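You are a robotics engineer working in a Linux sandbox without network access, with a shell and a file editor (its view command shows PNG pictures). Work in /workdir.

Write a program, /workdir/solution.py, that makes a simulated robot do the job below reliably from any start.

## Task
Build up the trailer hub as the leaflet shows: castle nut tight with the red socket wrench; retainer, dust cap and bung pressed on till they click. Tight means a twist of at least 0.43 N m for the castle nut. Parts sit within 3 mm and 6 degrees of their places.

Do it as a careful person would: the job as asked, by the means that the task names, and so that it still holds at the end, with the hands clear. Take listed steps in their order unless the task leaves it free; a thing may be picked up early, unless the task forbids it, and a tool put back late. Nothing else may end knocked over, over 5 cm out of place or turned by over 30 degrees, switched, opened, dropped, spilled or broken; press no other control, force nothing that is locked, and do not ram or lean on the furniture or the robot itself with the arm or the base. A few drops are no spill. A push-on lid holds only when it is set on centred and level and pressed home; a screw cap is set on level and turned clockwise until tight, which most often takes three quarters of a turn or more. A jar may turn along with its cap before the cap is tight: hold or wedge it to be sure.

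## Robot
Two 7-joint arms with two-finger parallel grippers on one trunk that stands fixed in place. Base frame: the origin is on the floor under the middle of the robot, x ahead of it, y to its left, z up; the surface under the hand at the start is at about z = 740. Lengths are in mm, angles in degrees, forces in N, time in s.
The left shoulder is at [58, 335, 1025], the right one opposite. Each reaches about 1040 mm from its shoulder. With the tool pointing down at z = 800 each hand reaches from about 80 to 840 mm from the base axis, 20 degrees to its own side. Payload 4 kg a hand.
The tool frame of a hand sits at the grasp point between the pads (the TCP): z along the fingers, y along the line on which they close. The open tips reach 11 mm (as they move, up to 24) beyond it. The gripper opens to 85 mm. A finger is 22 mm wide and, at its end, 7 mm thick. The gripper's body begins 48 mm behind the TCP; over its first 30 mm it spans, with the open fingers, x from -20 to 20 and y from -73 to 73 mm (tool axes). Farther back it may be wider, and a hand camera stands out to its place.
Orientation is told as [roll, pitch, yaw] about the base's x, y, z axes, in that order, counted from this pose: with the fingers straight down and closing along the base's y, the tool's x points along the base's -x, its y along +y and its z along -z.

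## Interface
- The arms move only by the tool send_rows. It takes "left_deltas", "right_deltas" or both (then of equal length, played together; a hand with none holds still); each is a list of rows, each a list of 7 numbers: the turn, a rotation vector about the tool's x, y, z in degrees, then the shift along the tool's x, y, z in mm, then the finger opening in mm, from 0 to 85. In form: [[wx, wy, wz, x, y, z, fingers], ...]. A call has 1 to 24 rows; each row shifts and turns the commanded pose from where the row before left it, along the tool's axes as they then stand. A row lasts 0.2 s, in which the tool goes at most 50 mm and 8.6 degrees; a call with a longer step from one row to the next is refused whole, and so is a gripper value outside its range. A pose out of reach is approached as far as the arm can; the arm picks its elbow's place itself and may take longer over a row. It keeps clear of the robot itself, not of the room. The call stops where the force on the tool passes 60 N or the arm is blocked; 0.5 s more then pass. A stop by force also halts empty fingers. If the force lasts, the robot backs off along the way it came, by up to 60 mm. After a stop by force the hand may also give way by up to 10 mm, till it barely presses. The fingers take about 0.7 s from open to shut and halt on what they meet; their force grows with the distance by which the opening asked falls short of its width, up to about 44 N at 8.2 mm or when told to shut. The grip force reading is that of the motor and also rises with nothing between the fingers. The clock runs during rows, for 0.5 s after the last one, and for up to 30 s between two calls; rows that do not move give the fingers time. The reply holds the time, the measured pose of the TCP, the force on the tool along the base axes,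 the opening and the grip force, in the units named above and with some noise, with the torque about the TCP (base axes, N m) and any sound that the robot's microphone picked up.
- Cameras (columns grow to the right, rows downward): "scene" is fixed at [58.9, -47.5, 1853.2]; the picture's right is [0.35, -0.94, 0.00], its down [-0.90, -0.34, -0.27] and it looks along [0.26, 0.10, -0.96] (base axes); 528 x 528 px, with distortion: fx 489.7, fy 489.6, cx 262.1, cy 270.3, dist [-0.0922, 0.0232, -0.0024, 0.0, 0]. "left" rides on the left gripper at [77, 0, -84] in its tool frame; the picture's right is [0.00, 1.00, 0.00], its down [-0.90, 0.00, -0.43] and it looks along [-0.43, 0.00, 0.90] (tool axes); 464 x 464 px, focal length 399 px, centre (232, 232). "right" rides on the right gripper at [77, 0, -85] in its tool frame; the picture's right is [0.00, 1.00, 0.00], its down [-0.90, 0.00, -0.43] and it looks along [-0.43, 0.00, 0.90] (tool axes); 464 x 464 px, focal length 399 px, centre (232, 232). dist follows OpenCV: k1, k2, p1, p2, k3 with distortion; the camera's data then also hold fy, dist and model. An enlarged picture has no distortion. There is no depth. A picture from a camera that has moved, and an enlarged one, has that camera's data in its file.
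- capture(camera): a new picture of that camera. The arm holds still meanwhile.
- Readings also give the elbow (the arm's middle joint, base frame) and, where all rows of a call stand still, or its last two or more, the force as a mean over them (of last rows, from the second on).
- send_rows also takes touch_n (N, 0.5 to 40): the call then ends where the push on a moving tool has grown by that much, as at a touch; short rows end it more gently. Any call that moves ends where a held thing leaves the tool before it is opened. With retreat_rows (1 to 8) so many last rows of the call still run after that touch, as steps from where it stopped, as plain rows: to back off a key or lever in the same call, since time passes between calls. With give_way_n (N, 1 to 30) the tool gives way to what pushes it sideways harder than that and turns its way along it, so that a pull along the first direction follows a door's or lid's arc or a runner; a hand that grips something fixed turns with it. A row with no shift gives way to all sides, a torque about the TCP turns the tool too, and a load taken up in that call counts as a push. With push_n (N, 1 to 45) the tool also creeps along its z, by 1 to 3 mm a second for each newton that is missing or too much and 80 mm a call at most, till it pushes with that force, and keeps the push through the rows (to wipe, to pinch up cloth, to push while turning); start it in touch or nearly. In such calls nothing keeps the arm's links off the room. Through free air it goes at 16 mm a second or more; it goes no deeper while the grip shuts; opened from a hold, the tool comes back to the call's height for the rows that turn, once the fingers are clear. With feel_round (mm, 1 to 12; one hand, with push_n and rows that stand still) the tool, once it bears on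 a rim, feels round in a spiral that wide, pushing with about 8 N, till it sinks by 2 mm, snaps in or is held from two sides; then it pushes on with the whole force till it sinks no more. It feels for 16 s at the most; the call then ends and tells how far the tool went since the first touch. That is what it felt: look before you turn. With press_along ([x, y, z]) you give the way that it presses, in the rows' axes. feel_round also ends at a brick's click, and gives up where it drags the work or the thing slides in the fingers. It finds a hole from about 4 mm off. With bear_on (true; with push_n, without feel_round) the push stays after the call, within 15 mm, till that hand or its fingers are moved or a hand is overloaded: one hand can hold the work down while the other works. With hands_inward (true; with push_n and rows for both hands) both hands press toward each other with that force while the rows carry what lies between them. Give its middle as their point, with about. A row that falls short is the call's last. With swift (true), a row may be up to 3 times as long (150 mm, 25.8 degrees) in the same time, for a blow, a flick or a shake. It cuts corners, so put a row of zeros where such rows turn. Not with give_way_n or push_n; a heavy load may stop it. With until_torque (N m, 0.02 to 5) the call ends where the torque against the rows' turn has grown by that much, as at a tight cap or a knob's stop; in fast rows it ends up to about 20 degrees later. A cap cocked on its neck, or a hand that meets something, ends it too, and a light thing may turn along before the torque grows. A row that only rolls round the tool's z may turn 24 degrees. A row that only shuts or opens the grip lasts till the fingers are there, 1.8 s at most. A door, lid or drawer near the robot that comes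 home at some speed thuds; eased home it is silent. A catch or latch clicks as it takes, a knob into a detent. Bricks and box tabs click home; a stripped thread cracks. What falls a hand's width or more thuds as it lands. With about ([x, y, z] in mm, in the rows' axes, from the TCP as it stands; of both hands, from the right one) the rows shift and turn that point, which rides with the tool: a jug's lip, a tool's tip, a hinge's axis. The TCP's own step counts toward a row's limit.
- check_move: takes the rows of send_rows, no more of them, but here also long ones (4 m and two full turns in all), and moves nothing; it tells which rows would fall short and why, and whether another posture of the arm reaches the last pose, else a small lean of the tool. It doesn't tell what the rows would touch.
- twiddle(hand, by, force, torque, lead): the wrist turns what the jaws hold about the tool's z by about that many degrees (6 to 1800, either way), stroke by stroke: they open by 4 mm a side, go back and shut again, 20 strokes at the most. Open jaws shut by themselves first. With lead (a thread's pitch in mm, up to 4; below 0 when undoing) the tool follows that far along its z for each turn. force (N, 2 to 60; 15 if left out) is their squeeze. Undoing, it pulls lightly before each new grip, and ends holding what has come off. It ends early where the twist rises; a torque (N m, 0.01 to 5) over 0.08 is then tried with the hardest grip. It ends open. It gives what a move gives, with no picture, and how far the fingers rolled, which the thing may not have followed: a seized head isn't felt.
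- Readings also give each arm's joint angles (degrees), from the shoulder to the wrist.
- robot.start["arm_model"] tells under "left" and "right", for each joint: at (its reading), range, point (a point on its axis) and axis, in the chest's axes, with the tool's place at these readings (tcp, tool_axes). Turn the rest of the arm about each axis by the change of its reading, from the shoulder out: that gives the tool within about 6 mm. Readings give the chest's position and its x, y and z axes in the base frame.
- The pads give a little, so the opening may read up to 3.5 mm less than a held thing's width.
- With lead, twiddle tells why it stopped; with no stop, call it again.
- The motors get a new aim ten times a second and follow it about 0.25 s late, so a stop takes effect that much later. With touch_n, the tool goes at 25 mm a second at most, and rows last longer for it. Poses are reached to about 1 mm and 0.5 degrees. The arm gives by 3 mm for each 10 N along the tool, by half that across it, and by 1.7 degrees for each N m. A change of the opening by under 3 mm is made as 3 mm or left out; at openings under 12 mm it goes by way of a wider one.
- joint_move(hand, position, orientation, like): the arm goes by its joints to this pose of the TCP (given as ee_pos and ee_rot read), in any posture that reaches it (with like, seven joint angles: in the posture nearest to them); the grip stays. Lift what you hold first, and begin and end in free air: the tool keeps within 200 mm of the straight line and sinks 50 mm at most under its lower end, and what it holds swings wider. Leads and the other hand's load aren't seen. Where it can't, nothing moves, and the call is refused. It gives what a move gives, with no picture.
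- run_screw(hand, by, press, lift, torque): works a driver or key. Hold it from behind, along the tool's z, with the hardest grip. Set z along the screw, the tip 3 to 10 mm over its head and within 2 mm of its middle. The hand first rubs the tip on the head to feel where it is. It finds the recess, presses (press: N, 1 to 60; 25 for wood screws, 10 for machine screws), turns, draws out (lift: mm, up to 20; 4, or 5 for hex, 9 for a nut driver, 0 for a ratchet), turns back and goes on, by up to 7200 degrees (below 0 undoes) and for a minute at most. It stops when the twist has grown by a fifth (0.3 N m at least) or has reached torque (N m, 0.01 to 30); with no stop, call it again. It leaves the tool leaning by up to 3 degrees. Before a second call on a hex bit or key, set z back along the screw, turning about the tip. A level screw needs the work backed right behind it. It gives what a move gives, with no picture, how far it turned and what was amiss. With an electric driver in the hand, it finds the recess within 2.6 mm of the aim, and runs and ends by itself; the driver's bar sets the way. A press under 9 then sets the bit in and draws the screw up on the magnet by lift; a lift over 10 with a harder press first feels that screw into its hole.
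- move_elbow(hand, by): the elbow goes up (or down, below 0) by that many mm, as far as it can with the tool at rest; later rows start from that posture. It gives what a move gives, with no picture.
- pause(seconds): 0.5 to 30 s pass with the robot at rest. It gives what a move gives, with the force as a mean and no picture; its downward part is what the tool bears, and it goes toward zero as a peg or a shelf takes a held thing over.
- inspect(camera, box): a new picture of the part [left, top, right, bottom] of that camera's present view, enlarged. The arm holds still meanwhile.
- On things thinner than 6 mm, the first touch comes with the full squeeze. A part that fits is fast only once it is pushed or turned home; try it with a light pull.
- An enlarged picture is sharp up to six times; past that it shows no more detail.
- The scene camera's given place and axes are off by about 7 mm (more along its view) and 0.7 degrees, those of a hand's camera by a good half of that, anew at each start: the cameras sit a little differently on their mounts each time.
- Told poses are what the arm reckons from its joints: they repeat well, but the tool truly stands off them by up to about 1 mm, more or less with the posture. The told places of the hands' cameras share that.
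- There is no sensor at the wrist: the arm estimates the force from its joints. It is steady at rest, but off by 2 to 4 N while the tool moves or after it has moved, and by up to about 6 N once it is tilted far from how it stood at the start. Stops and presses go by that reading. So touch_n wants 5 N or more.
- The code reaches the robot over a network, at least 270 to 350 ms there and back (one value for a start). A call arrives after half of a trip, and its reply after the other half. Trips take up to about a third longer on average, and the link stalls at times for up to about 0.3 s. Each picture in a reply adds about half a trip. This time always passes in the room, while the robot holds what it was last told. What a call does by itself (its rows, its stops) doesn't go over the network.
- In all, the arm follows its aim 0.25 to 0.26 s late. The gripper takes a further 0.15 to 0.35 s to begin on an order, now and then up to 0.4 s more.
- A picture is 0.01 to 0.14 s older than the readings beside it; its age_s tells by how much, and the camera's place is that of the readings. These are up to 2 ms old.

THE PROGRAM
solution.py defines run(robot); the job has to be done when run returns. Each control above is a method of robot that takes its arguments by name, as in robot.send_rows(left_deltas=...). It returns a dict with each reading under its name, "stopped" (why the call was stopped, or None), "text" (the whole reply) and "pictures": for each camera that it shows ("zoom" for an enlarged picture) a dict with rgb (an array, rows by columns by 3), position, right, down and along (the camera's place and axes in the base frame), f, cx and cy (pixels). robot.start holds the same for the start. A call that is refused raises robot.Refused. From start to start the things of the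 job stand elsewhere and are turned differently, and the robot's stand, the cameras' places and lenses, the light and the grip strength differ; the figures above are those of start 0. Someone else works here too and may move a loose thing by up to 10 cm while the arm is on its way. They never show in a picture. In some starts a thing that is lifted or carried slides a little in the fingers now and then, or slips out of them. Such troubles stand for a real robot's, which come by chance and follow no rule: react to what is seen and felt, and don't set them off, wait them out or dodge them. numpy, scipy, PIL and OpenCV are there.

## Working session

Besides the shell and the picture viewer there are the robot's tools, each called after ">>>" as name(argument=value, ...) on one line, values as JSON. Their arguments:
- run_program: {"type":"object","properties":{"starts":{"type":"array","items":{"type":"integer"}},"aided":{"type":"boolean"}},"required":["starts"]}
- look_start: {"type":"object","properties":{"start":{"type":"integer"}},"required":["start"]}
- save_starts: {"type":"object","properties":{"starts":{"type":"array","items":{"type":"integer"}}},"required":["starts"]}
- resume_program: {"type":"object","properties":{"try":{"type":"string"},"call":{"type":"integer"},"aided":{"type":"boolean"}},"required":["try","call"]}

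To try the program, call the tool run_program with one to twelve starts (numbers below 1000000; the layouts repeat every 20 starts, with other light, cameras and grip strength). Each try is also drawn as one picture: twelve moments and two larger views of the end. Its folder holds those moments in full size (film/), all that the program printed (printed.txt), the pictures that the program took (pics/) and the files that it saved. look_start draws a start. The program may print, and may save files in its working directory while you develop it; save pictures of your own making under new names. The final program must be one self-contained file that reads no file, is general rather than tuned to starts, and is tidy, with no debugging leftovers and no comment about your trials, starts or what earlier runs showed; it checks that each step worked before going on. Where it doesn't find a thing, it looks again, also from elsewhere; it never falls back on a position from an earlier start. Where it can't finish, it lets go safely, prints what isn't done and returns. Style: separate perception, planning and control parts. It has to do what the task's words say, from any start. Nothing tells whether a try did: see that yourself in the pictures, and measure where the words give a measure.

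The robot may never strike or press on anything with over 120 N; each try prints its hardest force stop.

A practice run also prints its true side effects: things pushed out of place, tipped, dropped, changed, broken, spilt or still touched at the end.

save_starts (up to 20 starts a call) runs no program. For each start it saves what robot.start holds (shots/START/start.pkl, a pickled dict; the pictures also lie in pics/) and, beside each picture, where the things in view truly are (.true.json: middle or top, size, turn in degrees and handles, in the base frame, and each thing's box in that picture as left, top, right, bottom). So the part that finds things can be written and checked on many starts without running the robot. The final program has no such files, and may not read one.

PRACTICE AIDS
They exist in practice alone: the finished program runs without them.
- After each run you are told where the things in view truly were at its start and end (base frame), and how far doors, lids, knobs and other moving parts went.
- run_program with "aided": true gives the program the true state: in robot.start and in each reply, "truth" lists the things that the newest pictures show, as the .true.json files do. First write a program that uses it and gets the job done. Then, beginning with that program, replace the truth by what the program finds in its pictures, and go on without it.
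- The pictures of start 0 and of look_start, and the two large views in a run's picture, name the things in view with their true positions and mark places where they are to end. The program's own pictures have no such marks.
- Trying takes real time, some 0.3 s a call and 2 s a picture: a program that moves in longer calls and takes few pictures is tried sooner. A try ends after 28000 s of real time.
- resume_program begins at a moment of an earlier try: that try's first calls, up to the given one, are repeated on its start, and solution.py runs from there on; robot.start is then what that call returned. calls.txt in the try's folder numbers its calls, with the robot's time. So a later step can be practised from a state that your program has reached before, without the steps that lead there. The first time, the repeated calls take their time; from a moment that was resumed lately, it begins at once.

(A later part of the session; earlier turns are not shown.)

```bash
cd /workdir; cat src/d_plan.py src/e_control.py
```

```text
# ======================================================================================
# Planning
# ======================================================================================

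HAND_DOWN = np.diag([-1.0, 1.0, -1.0])
TRAVEL_Z = 960.0
SEARCH_Z = 1000.0
WRIST_TO_TCP = 309.5
UPPER_ARM = 420.8
ROLL_RANGE = (18.0, 332.0)
PALM_DEPTH = 46.0
PAD_HALF = 11.0
LEAST_ROOM = 8.0
MOST_ROOM = 20.0
CARRY_GAP = 20.0
MOST_LEAN = 54.0
NEAR_EDGE_X = 300.0
WAY_POINTS = 41


@dataclass(frozen=True)
class Pose:
    """A hand's pose: the yaw counts on through full turns, the lean is a turn about the hand's axes."""
    pos: np.ndarray
    yaw: float
    lean: np.ndarray = field(default_factory=lambda: np.zeros(3))

    @property
    def rot(self):
        return turn(UP * self.yaw) @ HAND_DOWN @ turn(self.lean)

    def shifted(self, shift):
        return replace(self, pos=self.pos + shift)

    def at(self, z):
        return replace(self, pos=at_height(self.pos, z))

    def leaned(self, angle):
        return replace(self, lean=vec(0, angle, 0))

    def towards(self, other, share):
        return Pose(self.pos + share * (other.pos - self.pos), self.yaw + share * (other.yaw - self.yaw),
                    self.lean + share * (other.lean - self.lean))


@dataclass(frozen=True)
class Reach:
    """Where one arm works at ease. A roll is the wrist's turn, from one end of its range."""
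    sign: int

    @property
    def shoulder(self):
        return vec(58, 335 * self.sign, 1025)

    def azimuth(self, place):
        return bearing_of(place[:2] - self.shoulder[:2])

    def pose(self, pos, roll):
        return Pose(np.asarray(pos, float), self.azimuth(pos) + self.sign * roll)

    def roll(self, pose):
        return self.sign * (pose.yaw - self.azimuth(pose.pos))

    def yaws(self, place, yaw, period):
        """The yaws within the wrist's range that equal `yaw` up to the period."""
        choices = yaw % period + period * np.arange(-720 // period, 720 // period)
        rolls = self.sign * (choices - self.azimuth(place))
        return choices[(rolls >= ROLL_RANGE[0]) & (rolls <= ROLL_RANGE[1])]

    def nearest_yaw(self, place, yaw, period, roll=180.0):
        wanted = self.pose(place, roll).yaw
        return float(min(self.yaws(place, yaw, period), key=lambda choice: abs(choice - wanted)))

    def allows(self, pose):
        """The arm is neither stretched nor folded, and the elbow stays ahead of the shoulder."""
        wrist = pose.pos - WRIST_TO_TCP * pose.rot[:, 2] - self.shoulder
        return 266 <= np.linalg.norm(wrist) <= 722 and np.linalg.norm(wrist - UPPER_ARM * UP) >= 350

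    def eased(self, pose, most=28.0):
        """The pose with the least change of lean that the arm allows, or None."""
        for change in sorted(span(most, 1.0), key=abs):
            if self.allows(pose.leaned(pose.lean[1] + change)):
                return pose.leaned(pose.lean[1] + change)
        return None

    def swing(self, start, end):
        """The way from start to end along an arc about the shoulder."""
        way = []
        for share in np.linspace(0, 1, WAY_POINTS):
            azimuth, radius = (1 - share) * self.polar(start.pos) + share * self.polar(end.pos)
            pose = start.towards(end, share)
            way.append(replace(pose, pos=at_height(self.shoulder + radius * heading(azimuth), pose.pos[2])))
        return way

    def polar(self, place):
        return vec(self.azimuth(place), apart(place, self.shoulder))

    @property
    def wound_up(self):
        """The roll from which the wrist can turn farthest clockwise."""
        return ROLL_RANGE[self.sign > 0]

    @property
    def rest(self):
        return self.pose(vec(430, 560 * self.sign, 1050), 180)

    def lookouts(self, round_number):
        """Poses from which the hand's camera covers this arm's half of the table; each round has others."""
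        shift = (0, 70, -60)[round_number % 3]
        places = ((450, 390, 1060, 0), (600, 390, 1100, 25.5), (600, 130, 1100, 25.5), (450, 130, 1060, 0))
        return [Pose(vec(x + abs(shift) / 2, self.sign * (y + shift), z), self.sign * 180.0).leaned(lean)
                for x, y, z, lean in places]

    def watching(self, pose):
        """The pose, drawn back so that the camera has what lies under it in the middle of its view."""
        return self.eased(pose.shifted(25 * pose.rot[:, 0])) or self.eased(pose)


def in_steps(way, step, turn_step):
    """The same way, cut into steps no longer than those given; each leg may have a step of its own."""
    shifts, turns = np.array([(np.linalg.norm(b.pos - a.pos), np.hypot(b.yaw - a.yaw, np.linalg.norm(b.lean - a.lean)))
                              for a, b in zip(way, way[1:])]).T
    efforts = np.maximum(shifts / step, turns / turn_step) + 1e-9
    marks = np.cumsum([0, *efforts])
    places = np.interp(np.linspace(0, marks[-1], int(np.ceil(marks[-1])) + 1), marks, np.arange(len(way)))
    legs = np.minimum(places.astype(int), len(way) - 2)
    return [way[leg].towards(way[leg + 1], place - leg) for leg, place in zip(legs, places)]


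def finger_reach(opening):
    """How far the finger tips stand out beyond the TCP; they move on an arc as they close."""
    return 11 + (np.sqrt(57.15 ** 2 - (opening / 2 - 4.9) ** 2) - 43) * 13 / 13.9


def cylinders_of(thing):
    """Upright cylinders that enclose a standing thing, as rows of x, y, top z and radius."""
    own = thing.kind.cylinders
    return np.column_stack([thing.pos + own[:, [0, 1, 3]] @ thing.rot.T, own[:, 2]])


def in_the_way(thing, cylinders):
    """The cylinders that are neither beneath a thing nor inside it."""
    inside = np.linalg.norm(cylinders[:, :2] - thing.pos[:2], axis=1) + cylinders[:, 3] < thing.kind.width / 2
    return cylinders[(cylinders[:, 2] > thing.lowest + 3) & ~inside]


def leaflet_cylinders(foot):
    """The leaflet as a sheet that leans back from its foot line."""
    start, end = (at_height(corner, TABLE_Z) for corner in sorted(foot, key=lambda corner: corner[1]))
    slope = UP + 0.45 * unit(np.cross(end - start, UP))
    points = np.linspace(start, end, 30)[:, None] + np.linspace(5, 265, 14)[:, None] * slope
    return np.column_stack([points.reshape(-1, 3), np.full(30 * 14, 8.0)])


def clearance(pose, width, cylinders):
    """The least gap between the cylinders and a hand that is about to close on this width."""
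    inner, half = width / 2, (width + LEAST_ROOM) / 2
    tips = finger_reach(width)
    boxes = np.array([(-11, 11, inner, half + 9, tips + 2), (-12, 12, inner, half + 14, tips - 8),    # fingers
                      (-17, 17, 0, half + 30, -18), (-21, 21, 0, max(65, half + 35), -45),            # palm
                      (-56, 100, 0, 25, -80), (-42, 42, 0, 42, -92), (30, 82, 0, 52, -126),           # wrist
                      (12, 25, 0, 8, -5)])                                              # the camera's sight
    back, front, near, far, bottom = boxes.T[:, :, None]
    heights = (cylinders[:, 2:3] - TABLE_Z) * (0, 0, 1, 0)
    discs = np.vstack([cylinders - share * heights for share in (0, 0.25, 0.5, 0.75)])
    x, y, z = ((discs[:, :3] - pose.pos) @ pose.rot).T
    beside = np.hypot(x - np.clip(x, back, front), np.abs(y) - np.clip(np.abs(y), near, far))
    beyond = z - bottom - discs[:, 3] * np.hypot(*pose.rot[:2, 2])
    return float(np.maximum(beside - discs[:, 3], beyond).min(initial=np.inf))


def grasp_opening(pose, width, cylinders):
    """How wide the fingers may be open on their way to a thing."""
    return width + float(np.clip(2 * clearance(pose, width, cylinders), LEAST_ROOM, MOST_ROOM))


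def room_round(thing, cylinders):
    """The least gap between a carried thing and the table or the cylinders."""
    own = cylinders_of(thing)
    beside = np.linalg.norm(own[:, None, :2] - cylinders[:, :2], axis=2) - own[:, 3:] - cylinders[:, 3]
    beside -= thing.kind.height * np.hypot(*thing.axis[:2])
    return float(min(thing.lowest - TABLE_Z, np.maximum(beside, thing.lowest - cylinders[:, 2]).min()))


def detour(reach, start, end, radius, cylinders):
    """Of the gentle curves from start to end, one that is short and leads a load over few things."""
    way = reach.swing(start, end)
    angles = np.linspace(0, np.pi, WAY_POINTS)
    bulges = grid(span(200, 25), span(75, 25)) @ np.sin([angles, 2 * angles])
    curves = [pose.pos for pose in way] + bulges[..., None] * heading(bearing_of(end.pos - start.pos) + 90)
    flat = curves[..., :2]
    gaps = (np.linalg.norm(flat[..., None, :] - cylinders[:, :2], axis=-1) - cylinders[:, 3]).min(-1) - radius
    outside = (flat[..., 0] < NEAR_EDGE_X) | (np.abs(np.linalg.norm(flat - reach.shoulder[:2], axis=-1) - 500) > 190)
    tolls = 1 + 6 * np.clip(1.5 - gaps / CARRY_GAP, 0, 1) + 10 * outside
    costs = (np.linalg.norm(np.diff(flat, axis=1), axis=-1) * (tolls[:, 1:] + tolls[:, :-1])).sum(1)
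    return [replace(pose, pos=pos) for pose, pos in zip(way, curves[costs.argmin()])]


def carrying_way(reach, hold, start, end, cylinders):
    """A way that leads the held thing close over whatever is beneath it, so that it can't fall far."""
    def eased(pose):
        return reach.eased(pose) or pose

    def lowest_free(pose):
        for z in np.arange(TABLE_Z + CARRY_GAP, TRAVEL_Z + 20, 5.0):
            if (room_round(hold.carried_by(pose.at(z)), cylinders) >= CARRY_GAP
                    and clearance(eased(pose.at(z)), hold.kind.width, cylinders) >= CARRY_GAP / 3):
                break
        return z

    way = detour(reach, start, end, hold.kind.extent, cylinders)
    run = np.cumsum([0] + [apart(a.pos, b.pos) + 0.2 * abs(a.yaw - b.yaw) for a, b in zip(way, way[1:])])
    floors = np.array([lowest_free(pose) for pose in way])
    heights = (floors - 4 * np.maximum(np.abs(run - run[:, None]) - 12, 0)).max(axis=1)
    return [eased(pose.at(z)) for pose, z in zip(way, heights)] + [eased(end)]


def grasp_yaws(reach, thing):
    """The hand's yaws in which the pads close well on a thing."""
    kind = thing.kind
    if thing.on_its_side:
        return reach.yaws(thing.pos, bearing_of(thing.axis), 180)
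    if kind.period:
        return reach.yaws(thing.pos, thing.yaw - kind.skew, kind.period)
    return reach.yaws(thing.pos, reach.pose(thing.pos, 180).yaw, 10)


def grasp_pose(thing, yaw, lean):
    """The pose in which the finger tips close on the thing at the height that suits it."""
    kind = thing.kind
    pose = Pose(thing.pos, yaw).leaned(lean)
    cosine, sine, _ = heading(abs(lean))
    if thing.upright:
        tips = thing.pos + UP * (kind.tips + PAD_HALF * sine)
    else:
        # The pads overlap the waist as far as their lowest corner, which stays off the table, lets them.
        room = thing.waist[2] - thing.lowest - 0.4
        sideways = min(PAD_HALF, 0.45 * room / max(sine, 0.01))
        lengthways = min(8, (room - sideways * sine) / cosine)
        tips = thing.waist + pose.rot @ vec(np.sign(lean) * (PAD_HALF - sideways), 0, lengthways)
    return replace(pose, pos=tips - finger_reach(kind.width) * pose.rot[:, 2])


def grasp_choices(reach, thing, cylinders):
    """The grasps that an arm can make, as (merit, pose): roomy, upright, centred and at ease is best."""
    choices = []
    for yaw in grasp_yaws(reach, thing):
        poses = (grasp_pose(thing, yaw, lean) for lean in sorted(span(18, 1.0), key=abs))
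        centred = next((pose for pose in poses if reach.allows(pose)), None)
        if centred is None or reach.eased(centred.at(TRAVEL_Z)) is None:
            continue
        for aside in (0, -3, 3, -6, 6):
            pose = centred.shifted(aside * heading(yaw))
            gap = clearance(pose, thing.kind.width, cylinders)
            merit = (min(gap, 30) + 4 * min(gap - 8, 0) - 1.2 * abs(pose.lean[1]) - 2 * abs(aside)
                     - 0.02 * abs(reach.roll(pose) - 180) - 0.02 * abs(apart(thing.pos, reach.shoulder) - 480))
            choices.append((merit, pose))
    return choices


def tipping_way(thing, start, angle):
    """The way on which the hand lifts a thing and tips it about the line between the pads."""
    waist, lift = thing.seen_from(start).waist, UP * (thing.kind.radius + 8)
    poses = (start.leaned(start.lean[1] + angle * share) for share in np.linspace(0, 1, 9))
    return [replace(pose, pos=thing.waist + lift - pose.rot @ waist) for pose in poses]


def tipping_choice(reach, thing, cylinders):
    """A grasp and an angle that tip a fallen thing on towards upright where it lies, or None.

    The hand leans across the arm's direction, and farthest to the side where its camera goes up.
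    """
    size = min(thing.tilt, 95) if thing.on_its_side else min(180 - thing.kind.lying[0], 90)
    choices = []
    for yaw in grasp_yaws(reach, thing):
        askew = abs(wrap(reach.roll(Pose(thing.pos, yaw)) - 90, 180))
        backwards = thing.on_its_side and np.cross(heading(yaw + 90), thing.axis)[2] < 0
        first, last = (MOST_LEAN, MOST_LEAN - size) if backwards else (MOST_LEAN - size, MOST_LEAN)
        start = grasp_pose(thing, yaw, first)
        way = [start, *tipping_way(thing, start, last - first), grasp_pose(thing, yaw, last)]
        if askew <= 45 and all(reach.allows(pose) for pose in way):
            gap = min(clearance(pose, thing.kind.width, cylinders) for pose in way)
            if gap > 16:
                choices.append((min(gap, 40) - 0.3 * askew - 5 * backwards, start, last - first))
    return max(choices, key=lambda choice: choice[0])[1:] if choices else None


def tipping_spot(reach, hold, near, cylinders, places):
    """The nearest pose that lays a held, fallen thing where there is room to tip it, or None."""
    for place in sorted(places, key=partial(apart, near.pos)):
        pose = reach.pose(place, 90 if reach.roll(near) < 180 else 270)
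        carried = hold.carried_by(pose)
        laid = carried.laid_on(place)
        at_ease = 400 < apart(place, reach.shoulder) < 560 and abs(reach.azimuth(place)) < 60
        if at_ease and tipping_choice(reach, laid, cylinders + (0, 0, 0, 15)):
            return pose.shifted(laid.pos - carried.pos)
    return None


def pressing_pose(reach, kind, top):
    """The pose in which the lowest line of the finger tips runs through the middle of a part's top."""
    pose = reach.pose(top, 180).leaned(kind.press_lean)
    tips = vec(-PAD_HALF * np.sign(kind.press_lean), 0, finger_reach(kind.press_opening))
    return pose.shifted(-pose.rot @ tips)


def carrying_pose(hold, foot, yaw):
    """The pose in which a held thing stands upright with its foot at the given place."""
    pose = Pose(foot, yaw).leaned(np.degrees(np.arctan2(hold.axis[0], -hold.axis[2])))
    return replace(pose, pos=foot - pose.rot @ hold.pos)


def skew_of(hold):
    """A held thing's yaw less the hand's."""
    return hold.carried_by(carrying_pose(hold, np.zeros(3), 0.0)).yaw


# ======================================================================================
# Control
# ======================================================================================

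class Trouble(Exception):
    """A step can't be done."""


class Slipped(Trouble):
    """The held thing has left the fingers."""


class WontFit(Trouble):
    """The held thing doesn't go onto the spindle."""


class Arm:
    """One arm with its gripper and camera. `pose` is where it is, `aim` where it was last sent."""

    def __init__(self, robot, side):
        self.robot, self.side = robot, side
        self.reach = Reach(1 if side == "left" else -1)
        self.correction = np.zeros(6)
        self.asked_opening = 85.0
        self.clicked = False
        self.carrying = False
        self.read(robot.start)
        self.aim = self.pose
        self.mount = View(robot.start["pictures"][side]).seen_from(self.pose)

    # ---- readings and pictures

    def read(self, reply):
        def reading(name):
            return np.asarray(reply[f"{self.side}_{name}"], float)

        self.joints, self.force = reading("joint angles"), reading("contact_force")
        self.twist, self.opening = float(reading("moment")[2]), float(reading("opening"))
        self.listen(reply)
        pos, turned = reading("ee_pos"), Rotation.from_euler("xyz", reading("ee_rot"), degrees=True)
        rough_yaw = self.reach.pose(pos, 175 - self.joints[6]).yaw
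        yaw = rough_yaw + wrap(2 * np.degrees(np.arctan2(*turned.as_quat()[2:])) - rough_yaw)
        self.pose = Pose(pos, yaw, turn_of(Pose(pos, yaw).rot.T @ turned.as_matrix() @ HAND_DOWN))

    def listen(self, reply):
        self.clicked |= any(line.startswith("heard") and ("snap" in line or "click" in line)
                            for line in reply.get("text", "").splitlines())

    def view_in(self, reply, name):
        self.listen(reply)
        return View(reply["pictures"][name], self.correction)

    def look(self):
        return self.view_in(self.robot.capture(camera=self.side), self.side)

    def look_at(self, point, radius):
        """An enlarged picture of what lies within the radius of a point."""
        local = (point - self.pose.pos) @ self.pose.rot
        size = self.mount.rgb.shape[0]
        half = min((radius + 7) * self.mount.pixels_per_mm(local), size / 2)
        middle = np.clip(self.mount.project(local), half, size - half)
        box = [int(round(value)) for value in (*(middle - half), *(middle + half))]
        return self.view_in(self.robot.inspect(camera=self.side, box=box), "zoom")

    # ---- plain moves

    def take_reply(self, reply):
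        """Note a reply. Tells whether the call was stopped."""
        self.read(reply)
        stopped = reply.get("stopped")
        if stopped:
            self.aim = self.pose
            dbg('   stop', self.pose.pos, self.force, stopped[:90]) if 'as much as was asked' not in stopped else None
        if stopped and self.carrying and "left the tool" in stopped:
            raise Slipped("a thing has left the fingers")
        return bool(stopped)

    def send(self, rows, **options):
        rows = [[float(value) for value in (*row, self.asked_opening)] for row in rows]
        return self.take_reply(self.robot.send_rows(**{f"{self.side}_deltas": rows}, **options))

    def follow(self, way, step=45.0, turn_step=8.0, **options):
        """Go through the poses in rows no longer than the steps. Tells whether it was stopped."""
        poses = in_steps([self.aim, *way], step, turn_step)
        rows = [(*turn_of(a.rot.T @ b.rot), *((b.pos - a.pos) @ a.rot)) for a, b in zip(poses, poses[1:])]
        for first in range(0, len(rows), 24):
            self.aim = poses[min(first + 24, len(rows))]
            if self.send(rows[first:first + 24], **options):
                return True
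        return False

    def move(self, target, **options):
        return self.follow([target], **options)

    def feel_to(self, target, touch=8.0, step=4.0):
        """Move gently till the hand touches something. Tells whether it did."""
        return self.move(target, step=step, touch_n=touch)

    def settle(self, target, within=0.35):
        """Trim away what is left between the hand and a target close by, in free air."""
        for _ in range(6):
            self.aim = self.pose
            square = np.linalg.norm(turn_of(self.pose.rot.T @ target.rot)) < 0.6
            error = target.pos - self.pose.pos
            if square and np.linalg.norm(error * (1, 1, 0.6)) < within:
                break
            gain = 0.65 if np.linalg.norm(error) < 2 else 1.0
            self.move(replace(self.pose if square else target, pos=self.pose.pos + gain * error))
        self.aim = replace(self.pose, pos=target.pos)

    def set_fingers(self, opening):
        self.asked_opening = opening
        self.send([np.zeros(6)])

    def rise(self, z=TRAVEL_Z, step=30.0):
        """Go straight up to at least this height, leaning only as far as the reach asks for."""
        for _ in range(3):
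            if self.pose.pos[2] > z - 4:
                return
            target = self.aim.at(z)
            self.move(self.reach.eased(target) or target, step=step)
            self.aim = self.pose

    def travel(self, target):
        """Go over everything on the table to a pose that lies at least as high as TRAVEL_Z."""
        self.rise(min(target.pos[2], TRAVEL_Z + 30))
        for _ in range(3):
            self.aim = self.pose
            self.follow(self.reach.swing(self.pose, target))
            missed = np.linalg.norm(self.pose.pos - target.pos) > 10 or abs(self.pose.yaw - target.yaw) > 5
            if not missed and abs(self.joints[2]) < 75:
                return
            dbg('   posture', self.pose.pos, target.pos, self.joints)
            self.straighten()
        if missed:
            raise Trouble(f"the {self.side} arm doesn't get to {np.round(target.pos)}")

    def straighten(self):
        """Bring the elbow back over the line from shoulder to hand."""
        azimuth = self.reach.azimuth(self.pose.pos)
        roll = float(np.clip(self.reach.roll(self.pose), *ROLL_RANGE))
        pose = self.reach.pose(at_height(self.reach.shoulder + 470 * heading(azimuth), 1080), roll)
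        try:
            self.take_reply(self.robot.joint_move(
                hand=self.side, position=pose.pos.tolist(), orientation=[0.0, 0.0, float(wrap(pose.yaw))],
                like=[-self.reach.sign * azimuth, 25.0, 0.0, 70.0, 0.0, 85.0, 180 - roll]))
        except self.robot.Refused:
            pass
        self.aim = self.pose

    def park(self):
        if np.linalg.norm(self.pose.pos - self.reach.rest.pos) > 15:
            self.travel(self.reach.rest)

    # ---- moves in contact

    def feel_for_hole(self, width, push=10.0):
        """Feel round on a rim till the held thing sinks in."""
        self.send([np.zeros(6)] * 4, push_n=push, feel_round=width, press_along=(-UP @ self.pose.rot).tolist())
        self.aim = self.pose

    def press(self, force, until_click=False):
        """Push straight down from a touch, giving way sideways, till nothing yields any more at this force.

        Gives the height of the hand under the load, and comes back off it.
        """
        start, idle = self.aim, self.force
        for _ in range(30):
            before, load = self.pose.pos[2], self.force - idle
            sideways = np.clip(0.35 * load[:2], -2, 2)
            deeper = np.clip((force - load[2]) / 1.4, 0.5, 5)
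            stopped = self.move(self.aim.shifted((*sideways, -deeper)))
            dbg('     press', self.pose.pos, self.force, self.opening, self.clicked) if VERBOSE else None
            at_rest = self.force[2] - idle[2] > force - 2 and before - self.pose.pos[2] < 0.3
            if stopped or at_rest or (until_click and self.clicked) or start.pos[2] - self.pose.pos[2] > 35:
                break
        lowest = self.pose.pos[2]
        dbg('   pressed', self.pose.pos, self.force, self.opening, self.clicked)
        self.move(start.shifted(5 * UP), step=10.0)
        self.aim = self.pose
        return lowest

    def turn_about(self, axis, angle, pitch=0.0, **options):
        """Turn the hand about the upright line through a place, following a thread of this pitch."""
        start = self.aim
        way = [replace(start, pos=axis + turn(UP * part) @ (start.pos - axis) + UP * pitch * part / 360,
                       yaw=start.yaw + part) for part in np.linspace(0, angle, WAY_POINTS)]
        return self.follow(way, **options)

    def clockwise_room(self):
        """How far the wrist can still turn clockwise."""
        return self.aim.yaw - min(self.reach.pose(self.aim.pos, roll).yaw for roll in ROLL_RANGE)

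    def steady_twist(self):
        self.send([np.zeros(6)] * 4)
        return self.twist

    def twiddle(self, angle):
        """Turn a nut lightly clockwise in the fingers, stroke by stroke. Tells whether it met resistance."""
        reply = self.robot.twiddle(hand=self.side, by=float(angle), force=15.0, torque=0.08, lead=THREAD_PITCH)
        self.read(reply)
        self.aim, self.asked_opening = self.pose, min(85.0, self.opening)
        dbg('   twiddle', self.pose.pos, self.pose.lean, self.joints[6], {k: v for k, v in reply.items() if not k.startswith(('left', 'right', 'chest', 'text', 'pictures', 'truth'))})
        return bool(reply.get("stopped"))
```

```bash
cd /workdir; sed -n 1,330p src/f_job.py
```

```text
# ======================================================================================
# The job
# ======================================================================================

TIGHT_TWIST = 0.9
SEAT_SLACK = 2.0
NEAR_SPINDLE = 40.0


class Scene:
    """What is known about the table."""

    def __init__(self):
        self.top = None
        self.spindle = None
        self.leaflet = np.zeros((0, 4))
        self.stand = np.zeros((0, 4))
        self.loose = {}         # by kind, the things as they were last seen standing
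        self.fallen = {}        # by kind, where a thing that fell is to be looked for
        self.fitted = []
        self.misses = []        # the sightings at which a grasp has failed

    def wanted(self):
        """The kinds that should be standing about."""
        return [kind for kind in LOOSE
                if kind not in self.fallen and all(part.kind is not kind for part in self.fitted)]

    def doubts(self, thing):
        return sum(miss.kind is thing.kind and apart(miss.pos, thing.pos) < 12 for miss in self.misses) >= 2

    def note(self, sightings):
        """Take the best sighting of each kind; one place holds one thing only. Gives the kinds taken."""
        accepted = []
        for thing in sorted(sightings, key=lambda sighting: -sighting.match):
            taken = any(other.kind is thing.kind or self.covers(other, thing.pos) for other in accepted)
            on_spindle = self.spindle is not None and apart(thing.pos, self.spindle.pos) < 70
            known = self.loose.get(thing.kind)
            least = 0.5 if known and apart(known.pos, thing.pos) > 15 else 0.3
            if thing.match >= least and not (taken or on_spindle or self.doubts(thing)):
                accepted.append(thing)
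                self.loose[thing.kind] = thing
        if WASHER in self.loose:
            self.stand = np.array([(*self.loose[WASHER].pos[:2], TABLE_Z + z, radius) for radius, z in WASHER_STAND])
        return [thing.kind for thing in accepted]

    @staticmethod
    def covers(thing, place):
        return any(apart(cylinder, place) < cylinder[3] + 5 for cylinder in cylinders_of(thing))

    def obstacles(self, kind):
        """Cylinders round everything but the thing of this kind."""
        things = [self.spindle, *self.fitted, *(thing for thing in self.loose.values() if thing.kind is not kind)]
        return np.vstack([*map(cylinders_of, things), self.stand, self.leaflet])

    def lookalikes(self, kind):
        """Cylinders round what has the colours of a part; the spindle's plate and the hub's body haven't."""
        cylinders = self.obstacles(kind)
        return np.vstack([cylinders[cylinders[:, 3] < 25], self.stand[:0 if kind is WASHER else 1]])

    def floors(self, view, place, kind):
        """The levels on which a thing may lie that a view shows at a place."""
        levels = [TABLE_Z]
        for *middle, z, radius in sorted(self.obstacles(kind), key=lambda cylinder: cylinder[2]):
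            beneath = apart(view.level_with(place, z + kind.height / 2), middle) < radius + 5
            if beneath and radius > 11 and z > levels[-1] + 4:
                levels.append(z)
        return levels

    @property
    def stack_top(self):
        return max(thing.top[2] for thing in (self.spindle, *self.fitted))


class Job:
    def __init__(self, robot):
        self.arms = [Arm(robot, "left"), Arm(robot, "right")]
        self.scene = Scene()
        self.axes = {}
        self.homes = {}
        self.hold = None
        self.surveys = 0
        self.nut_yaw = None
        self.nut_is_tight = False

    def use(self, arm):
        """One arm works at a time; the other waits at its side."""
        for other in self.arms:
            if other is not arm:
                other.park()
        self.arm = arm

    @property
    def axis(self):
        """The spindle's axis, as the working arm measures it."""
        return self.axes[self.arm.side]

    # ---- getting to know the table

    def lookouts(self):
        """Poses, each with its arm, from which the hands' cameras cover the whole table."""
        self.surveys += 1
        return [(arm, pose) for arm in sorted(self.arms, key=lambda arm: arm is not self.arm)
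                for pose in arm.reach.lookouts(self.surveys - 1)]

    def look_from(self, arm, pose):
        self.use(arm)
        arm.asked_opening = 85.0
        arm.travel(pose)
        return arm.look()

    def survey(self):
        """Look over the whole table, and note what stands on it."""
        scene = self.scene
        views = [self.look_from(arm, pose) for arm, pose in self.lookouts()]
        if scene.spindle is None:
            plates = [thing for view in views for thing in spot(view, [SPINDLE]) if thing.match > GOOD_MATCH]
            scene.spindle = max(plates, key=lambda thing: thing.match, default=None)
            scene.top = table_top(views)
        if scene.spindle is not None and not len(scene.leaflet):
            foot = leaflet_foot(views, scene.spindle.pos[0])
            if foot is not None:
                scene.leaflet = leaflet_cylinders(foot)
        scene.note([thing for view in views for thing in spot(view, scene.wanted())])
        dbg('survey', [(k.name[:6], round(t.match, 2)) for k, t in scene.loose.items()])

    def measure_spindle(self, arm):
        """Calibrate an arm's camera on the spindle, and measure the spindle's axis with it."""
        self.use(arm)
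        spindle = self.scene.spindle
        for rolls in ((60, 300, 180), (90, 270, 170)):
            plates, tips = [], []
            for roll in rolls:
                pose = arm.reach.pose(at_height(spindle.pos, TRAVEL_Z), roll)
                arm.travel(pose.shifted(15 * pose.rot[:, 0]))
                plates.append(arm.look())
                tips.append(arm.look_at(spindle.top, 16))
            correction, found = calibrate(plates, tips, spindle)
            tip = locate_tip(tips[-1], found, 1.8)
            if found.match > GOOD_MATCH:
                arm.correction, self.scene.spindle = correction, found
                self.axes[arm.side] = (found.pos + tip.pos) / 2 if tip.match > GOOD_MATCH else found.pos
                dbg('axis', arm.side, self.axes[arm.side], found.yaw)
                return
        raise Trouble("the spindle can't be measured")

    def prepare(self):
        for arm in self.arms:
            arm.park()
        while self.scene.spindle is None and self.surveys < 3:
            self.survey()
        if self.scene.spindle is None:
            raise Trouble("the spindle isn't to be seen")
        for arm in self.arms[::-1]:
            self.measure_spindle(arm)

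    # ---- finding a thing

    def choose_grasp(self, thing):
        """Give the work to the arm that suits a thing best. Gives its grasp."""
        obstacles = in_the_way(thing, self.scene.obstacles(thing.kind))
        choices = [(merit + 3 * (arm is self.arm), arm, pose) for arm in self.arms
                   for merit, pose in grasp_choices(arm.reach, thing, obstacles)]
        if not choices:
            raise Trouble(f"the {thing.kind.name} is out of reach")
        _, arm, pose = max(choices, key=lambda choice: choice[0])
        dbg('  grasp', arm.side, thing.pos, 'roll', round(arm.reach.roll(pose)), 'lean', pose.lean[1], 'aside', round(apart(pose.pos, grasp_pose(thing, pose.yaw, pose.lean[1]).pos)), 'gap', round(clearance(pose, thing.kind.width, obstacles)))
        self.use(arm)
        return pose

    def find_standing(self, kind):
        """Find a thing that stands as it was laid out, and end with a hand over it. Gives it, or None."""
        scene, last_survey = self.scene, self.surveys + 2
        for _ in range(8):
            while kind not in scene.loose and self.surveys < last_survey:
                self.survey()
            if kind not in scene.loose:
                break
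            thing = scene.loose[kind]
            pose = self.choose_grasp(thing).at(TRAVEL_Z)
            view = self.look_from(self.arm, self.arm.reach.watching(pose))
            if kind not in scene.note(spot(view, scene.wanted())):
                dbg('  not there', kind.name)
                del scene.loose[kind]
            elif apart(scene.loose[kind].pos, thing.pos) < 20:
                return scene.loose[kind]
        return None

    def poses_round(self, place):
        """Poses, each with its arm, from which a hand's camera sees a place from three sides."""
        arm = min(self.arms, key=lambda arm: abs(apart(place, arm.reach.shoulder) - 480) - 150 * (arm is self.arm))
        poses = (arm.reach.watching(arm.reach.pose(at_height(place, SEARCH_Z), roll)) for roll in (180, 70, 290))
        return [(arm, pose) for pose in poses if pose is not None]

    def hunt(self, kind, stations):
        """Look for a fallen thing from one station after the other. Gives its best sighting, or None."""
        scene, sightings = self.scene, []
        for arm, pose in stations:
            wide = self.look_from(arm, pose)
            for place in spot_strays(wide, kind, scene.top, scene.lookalikes(kind)):
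                view = arm.look_at(place, kind.extent + 20)
                thing = locate_fallen(view, kind, place, scene.floors(view, place, kind))
                dbg('  fallen?', place, round(thing.match, 2), round(thing.tilt), round(thing.lowest), err(thing))
                if thing.match > FAIR_MATCH and not scene.doubts(thing):
                    if thing.match > SURE_MATCH:
                        return thing
                    sightings.append(thing)
        return max(sightings, key=lambda thing: thing.match, default=None)

    def find_fallen(self, kind):
        """Find a thing that fell, wherever and however it lies. Gives it, or None."""
        scene = self.scene
        if apart(scene.fallen[kind], self.axis) < NEAR_SPINDLE:
            thing = self.see_on_spindle(kind)
            if thing.match > GOOD_MATCH and not scene.doubts(thing):
                return thing
        for _ in range(3):
            thing = self.hunt(kind, self.poses_round(scene.fallen[kind]))
            if thing is not None:
                scene.fallen[kind] = thing.middle
                return thing
            thing = self.hunt(kind, self.lookouts())
            if thing is None:
                scene.misses.clear()
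            else:
                scene.fallen[kind] = thing.middle
        return None

    def find(self, kind):
        scene = self.scene
        if kind not in scene.fallen:
            last_seen = scene.loose.get(kind, scene.spindle).pos
            thing = self.find_standing(kind)
            if thing is not None:
                return thing
            scene.misses.clear()
            scene.loose.pop(kind, None)
            scene.fallen[kind] = last_seen
        thing = self.find_fallen(kind)
        if thing is None:
            raise Trouble(f"the {kind.name} isn't to be seen")
        return thing

    # ---- taking things and putting them down

    def try_grasp(self, thing, pose):
        """Close the fingers on a thing, from about this pose. Tells whether it is held."""
        arm, kind = self.arm, thing.kind
        aside = pose.pos - grasp_pose(thing, pose.yaw, pose.lean[1]).pos
        depth = kind.height - kind.tips + 12 if thing.upright else kind.radius + 20
        approach = depth * (-pose.rot[:, 2] if abs(pose.lean[1]) > 20 else UP)
        opening = grasp_opening(pose, kind.width, in_the_way(thing, self.scene.obstacles(kind)))
        arm.asked_opening = opening
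        ready = pose.shifted(approach)
        above = ready.at(max(TRAVEL_Z, ready.pos[2]))
        arm.travel(arm.reach.eased(above) or above)
        if arm.feel_to(ready, touch=10.0, step=20.0):
            return False
        seen = locate(arm.look_at(thing.top if thing.upright else thing.middle, kind.extent + 8), thing, 8)
        dbg('  close', round(seen.match, 2), err(seen), 'moved', seen.pos - thing.pos)
        if seen.match < (FAIR_MATCH if thing.upright else 0.35):
            return False
        if kind.period or seen.on_its_side:
            yaw = min(grasp_yaws(arm.reach, seen), key=lambda choice: abs(choice - pose.yaw))
        else:
            yaw, seen = pose.yaw, seen.moved(rotation=(pose.yaw - seen.yaw) * seen.axis * np.sign(seen.axis[2]))
        pose = grasp_pose(seen, yaw, pose.lean[1]).shifted(aside)
        arm.settle(pose.shifted(approach), within=0.5)
        if arm.feel_to(pose) and arm.pose.pos[2] > pose.pos[2] + 2:
            return False
        arm.settle(pose, within=0.5)
        arm.set_fingers(kind.squeeze)
        dbg('  gripped', arm.pose.pos - pose.pos, arm.opening, arm.force)
        slack = 2.5 if seen.upright else 0.25 * kind.width
        if not (kind.squeeze or kind.width) - slack - 0.5 < arm.opening < kind.width + slack:
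            arm.set_fingers(opening)
            return False
        hold = seen.seen_from(arm.pose)
        self.hold, arm.carrying = hold.moved((0, -hold.waist[1], 0)), True
        self.homes.setdefault(kind, seen)
        self.scene.loose.pop(kind, None)
        return True

    def take(self, kind):
        """Get a thing into a hand, upright."""
        scene = self.scene
        for _ in range(12):
            thing = self.find(kind)
            pose = self.choose_grasp(thing)
            tipping = None if thing.upright else tipping_choice(self.arm.reach, thing, scene.obstacles(kind))
            dbg('  tip', round(thing.tilt), tipping and (round(self.arm.reach.roll(tipping[0])), tipping[0].lean[1], tipping[1])) if not thing.upright else None
            if not self.try_grasp(thing, tipping[0] if tipping else pose):
                dbg('  missed')
                scene.misses.append(thing)
            elif thing.upright:
                scene.fallen.pop(kind, None)
                self.lift()
                return
            elif tipping:
                scene.fallen[kind] = self.tip_over(tipping[1])
            else:
                scene.fallen[kind] = self.lay_in_the_clear()
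            self.arm.rise(step=15.0)
        raise Trouble(f"the {kind.name} can't be grasped")

    def lift(self):
        self.arm.move(self.arm.aim.shifted(CARRY_GAP * UP), step=8.0)

    def tip_over(self, angle):
        """Tip the held, fallen thing on towards upright where it lay. Gives its place."""
        arm = self.arm
        arm.follow(tipping_way(self.hold.carried_by(arm.pose), arm.aim, angle), step=8.0, turn_step=4.0)
        return self.set_down()

    def lay_in_the_clear(self):
        """Lay the held, fallen thing where there is room to tip it. Gives its place."""
        arm, kind = self.arm, self.hold.kind
        pose = tipping_spot(arm.reach, self.hold, arm.pose, self.scene.obstacles(kind), bare_places(self.scene.top))
        if pose is None:
            raise Trouble(f"there is no room to set the {kind.name} upright")
        self.lift()
        self.carry_to(pose.shifted(CARRY_GAP * UP))
        return self.set_down()

    def check_hold(self):
        """See how the held thing lies in the fingers now."""
        arm, kind = self.arm, self.hold.kind
        if arm.opening < (kind.squeeze or kind.width) - 6:
            raise Slipped()
        carried = self.hold.carried_by(arm.pose)
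```

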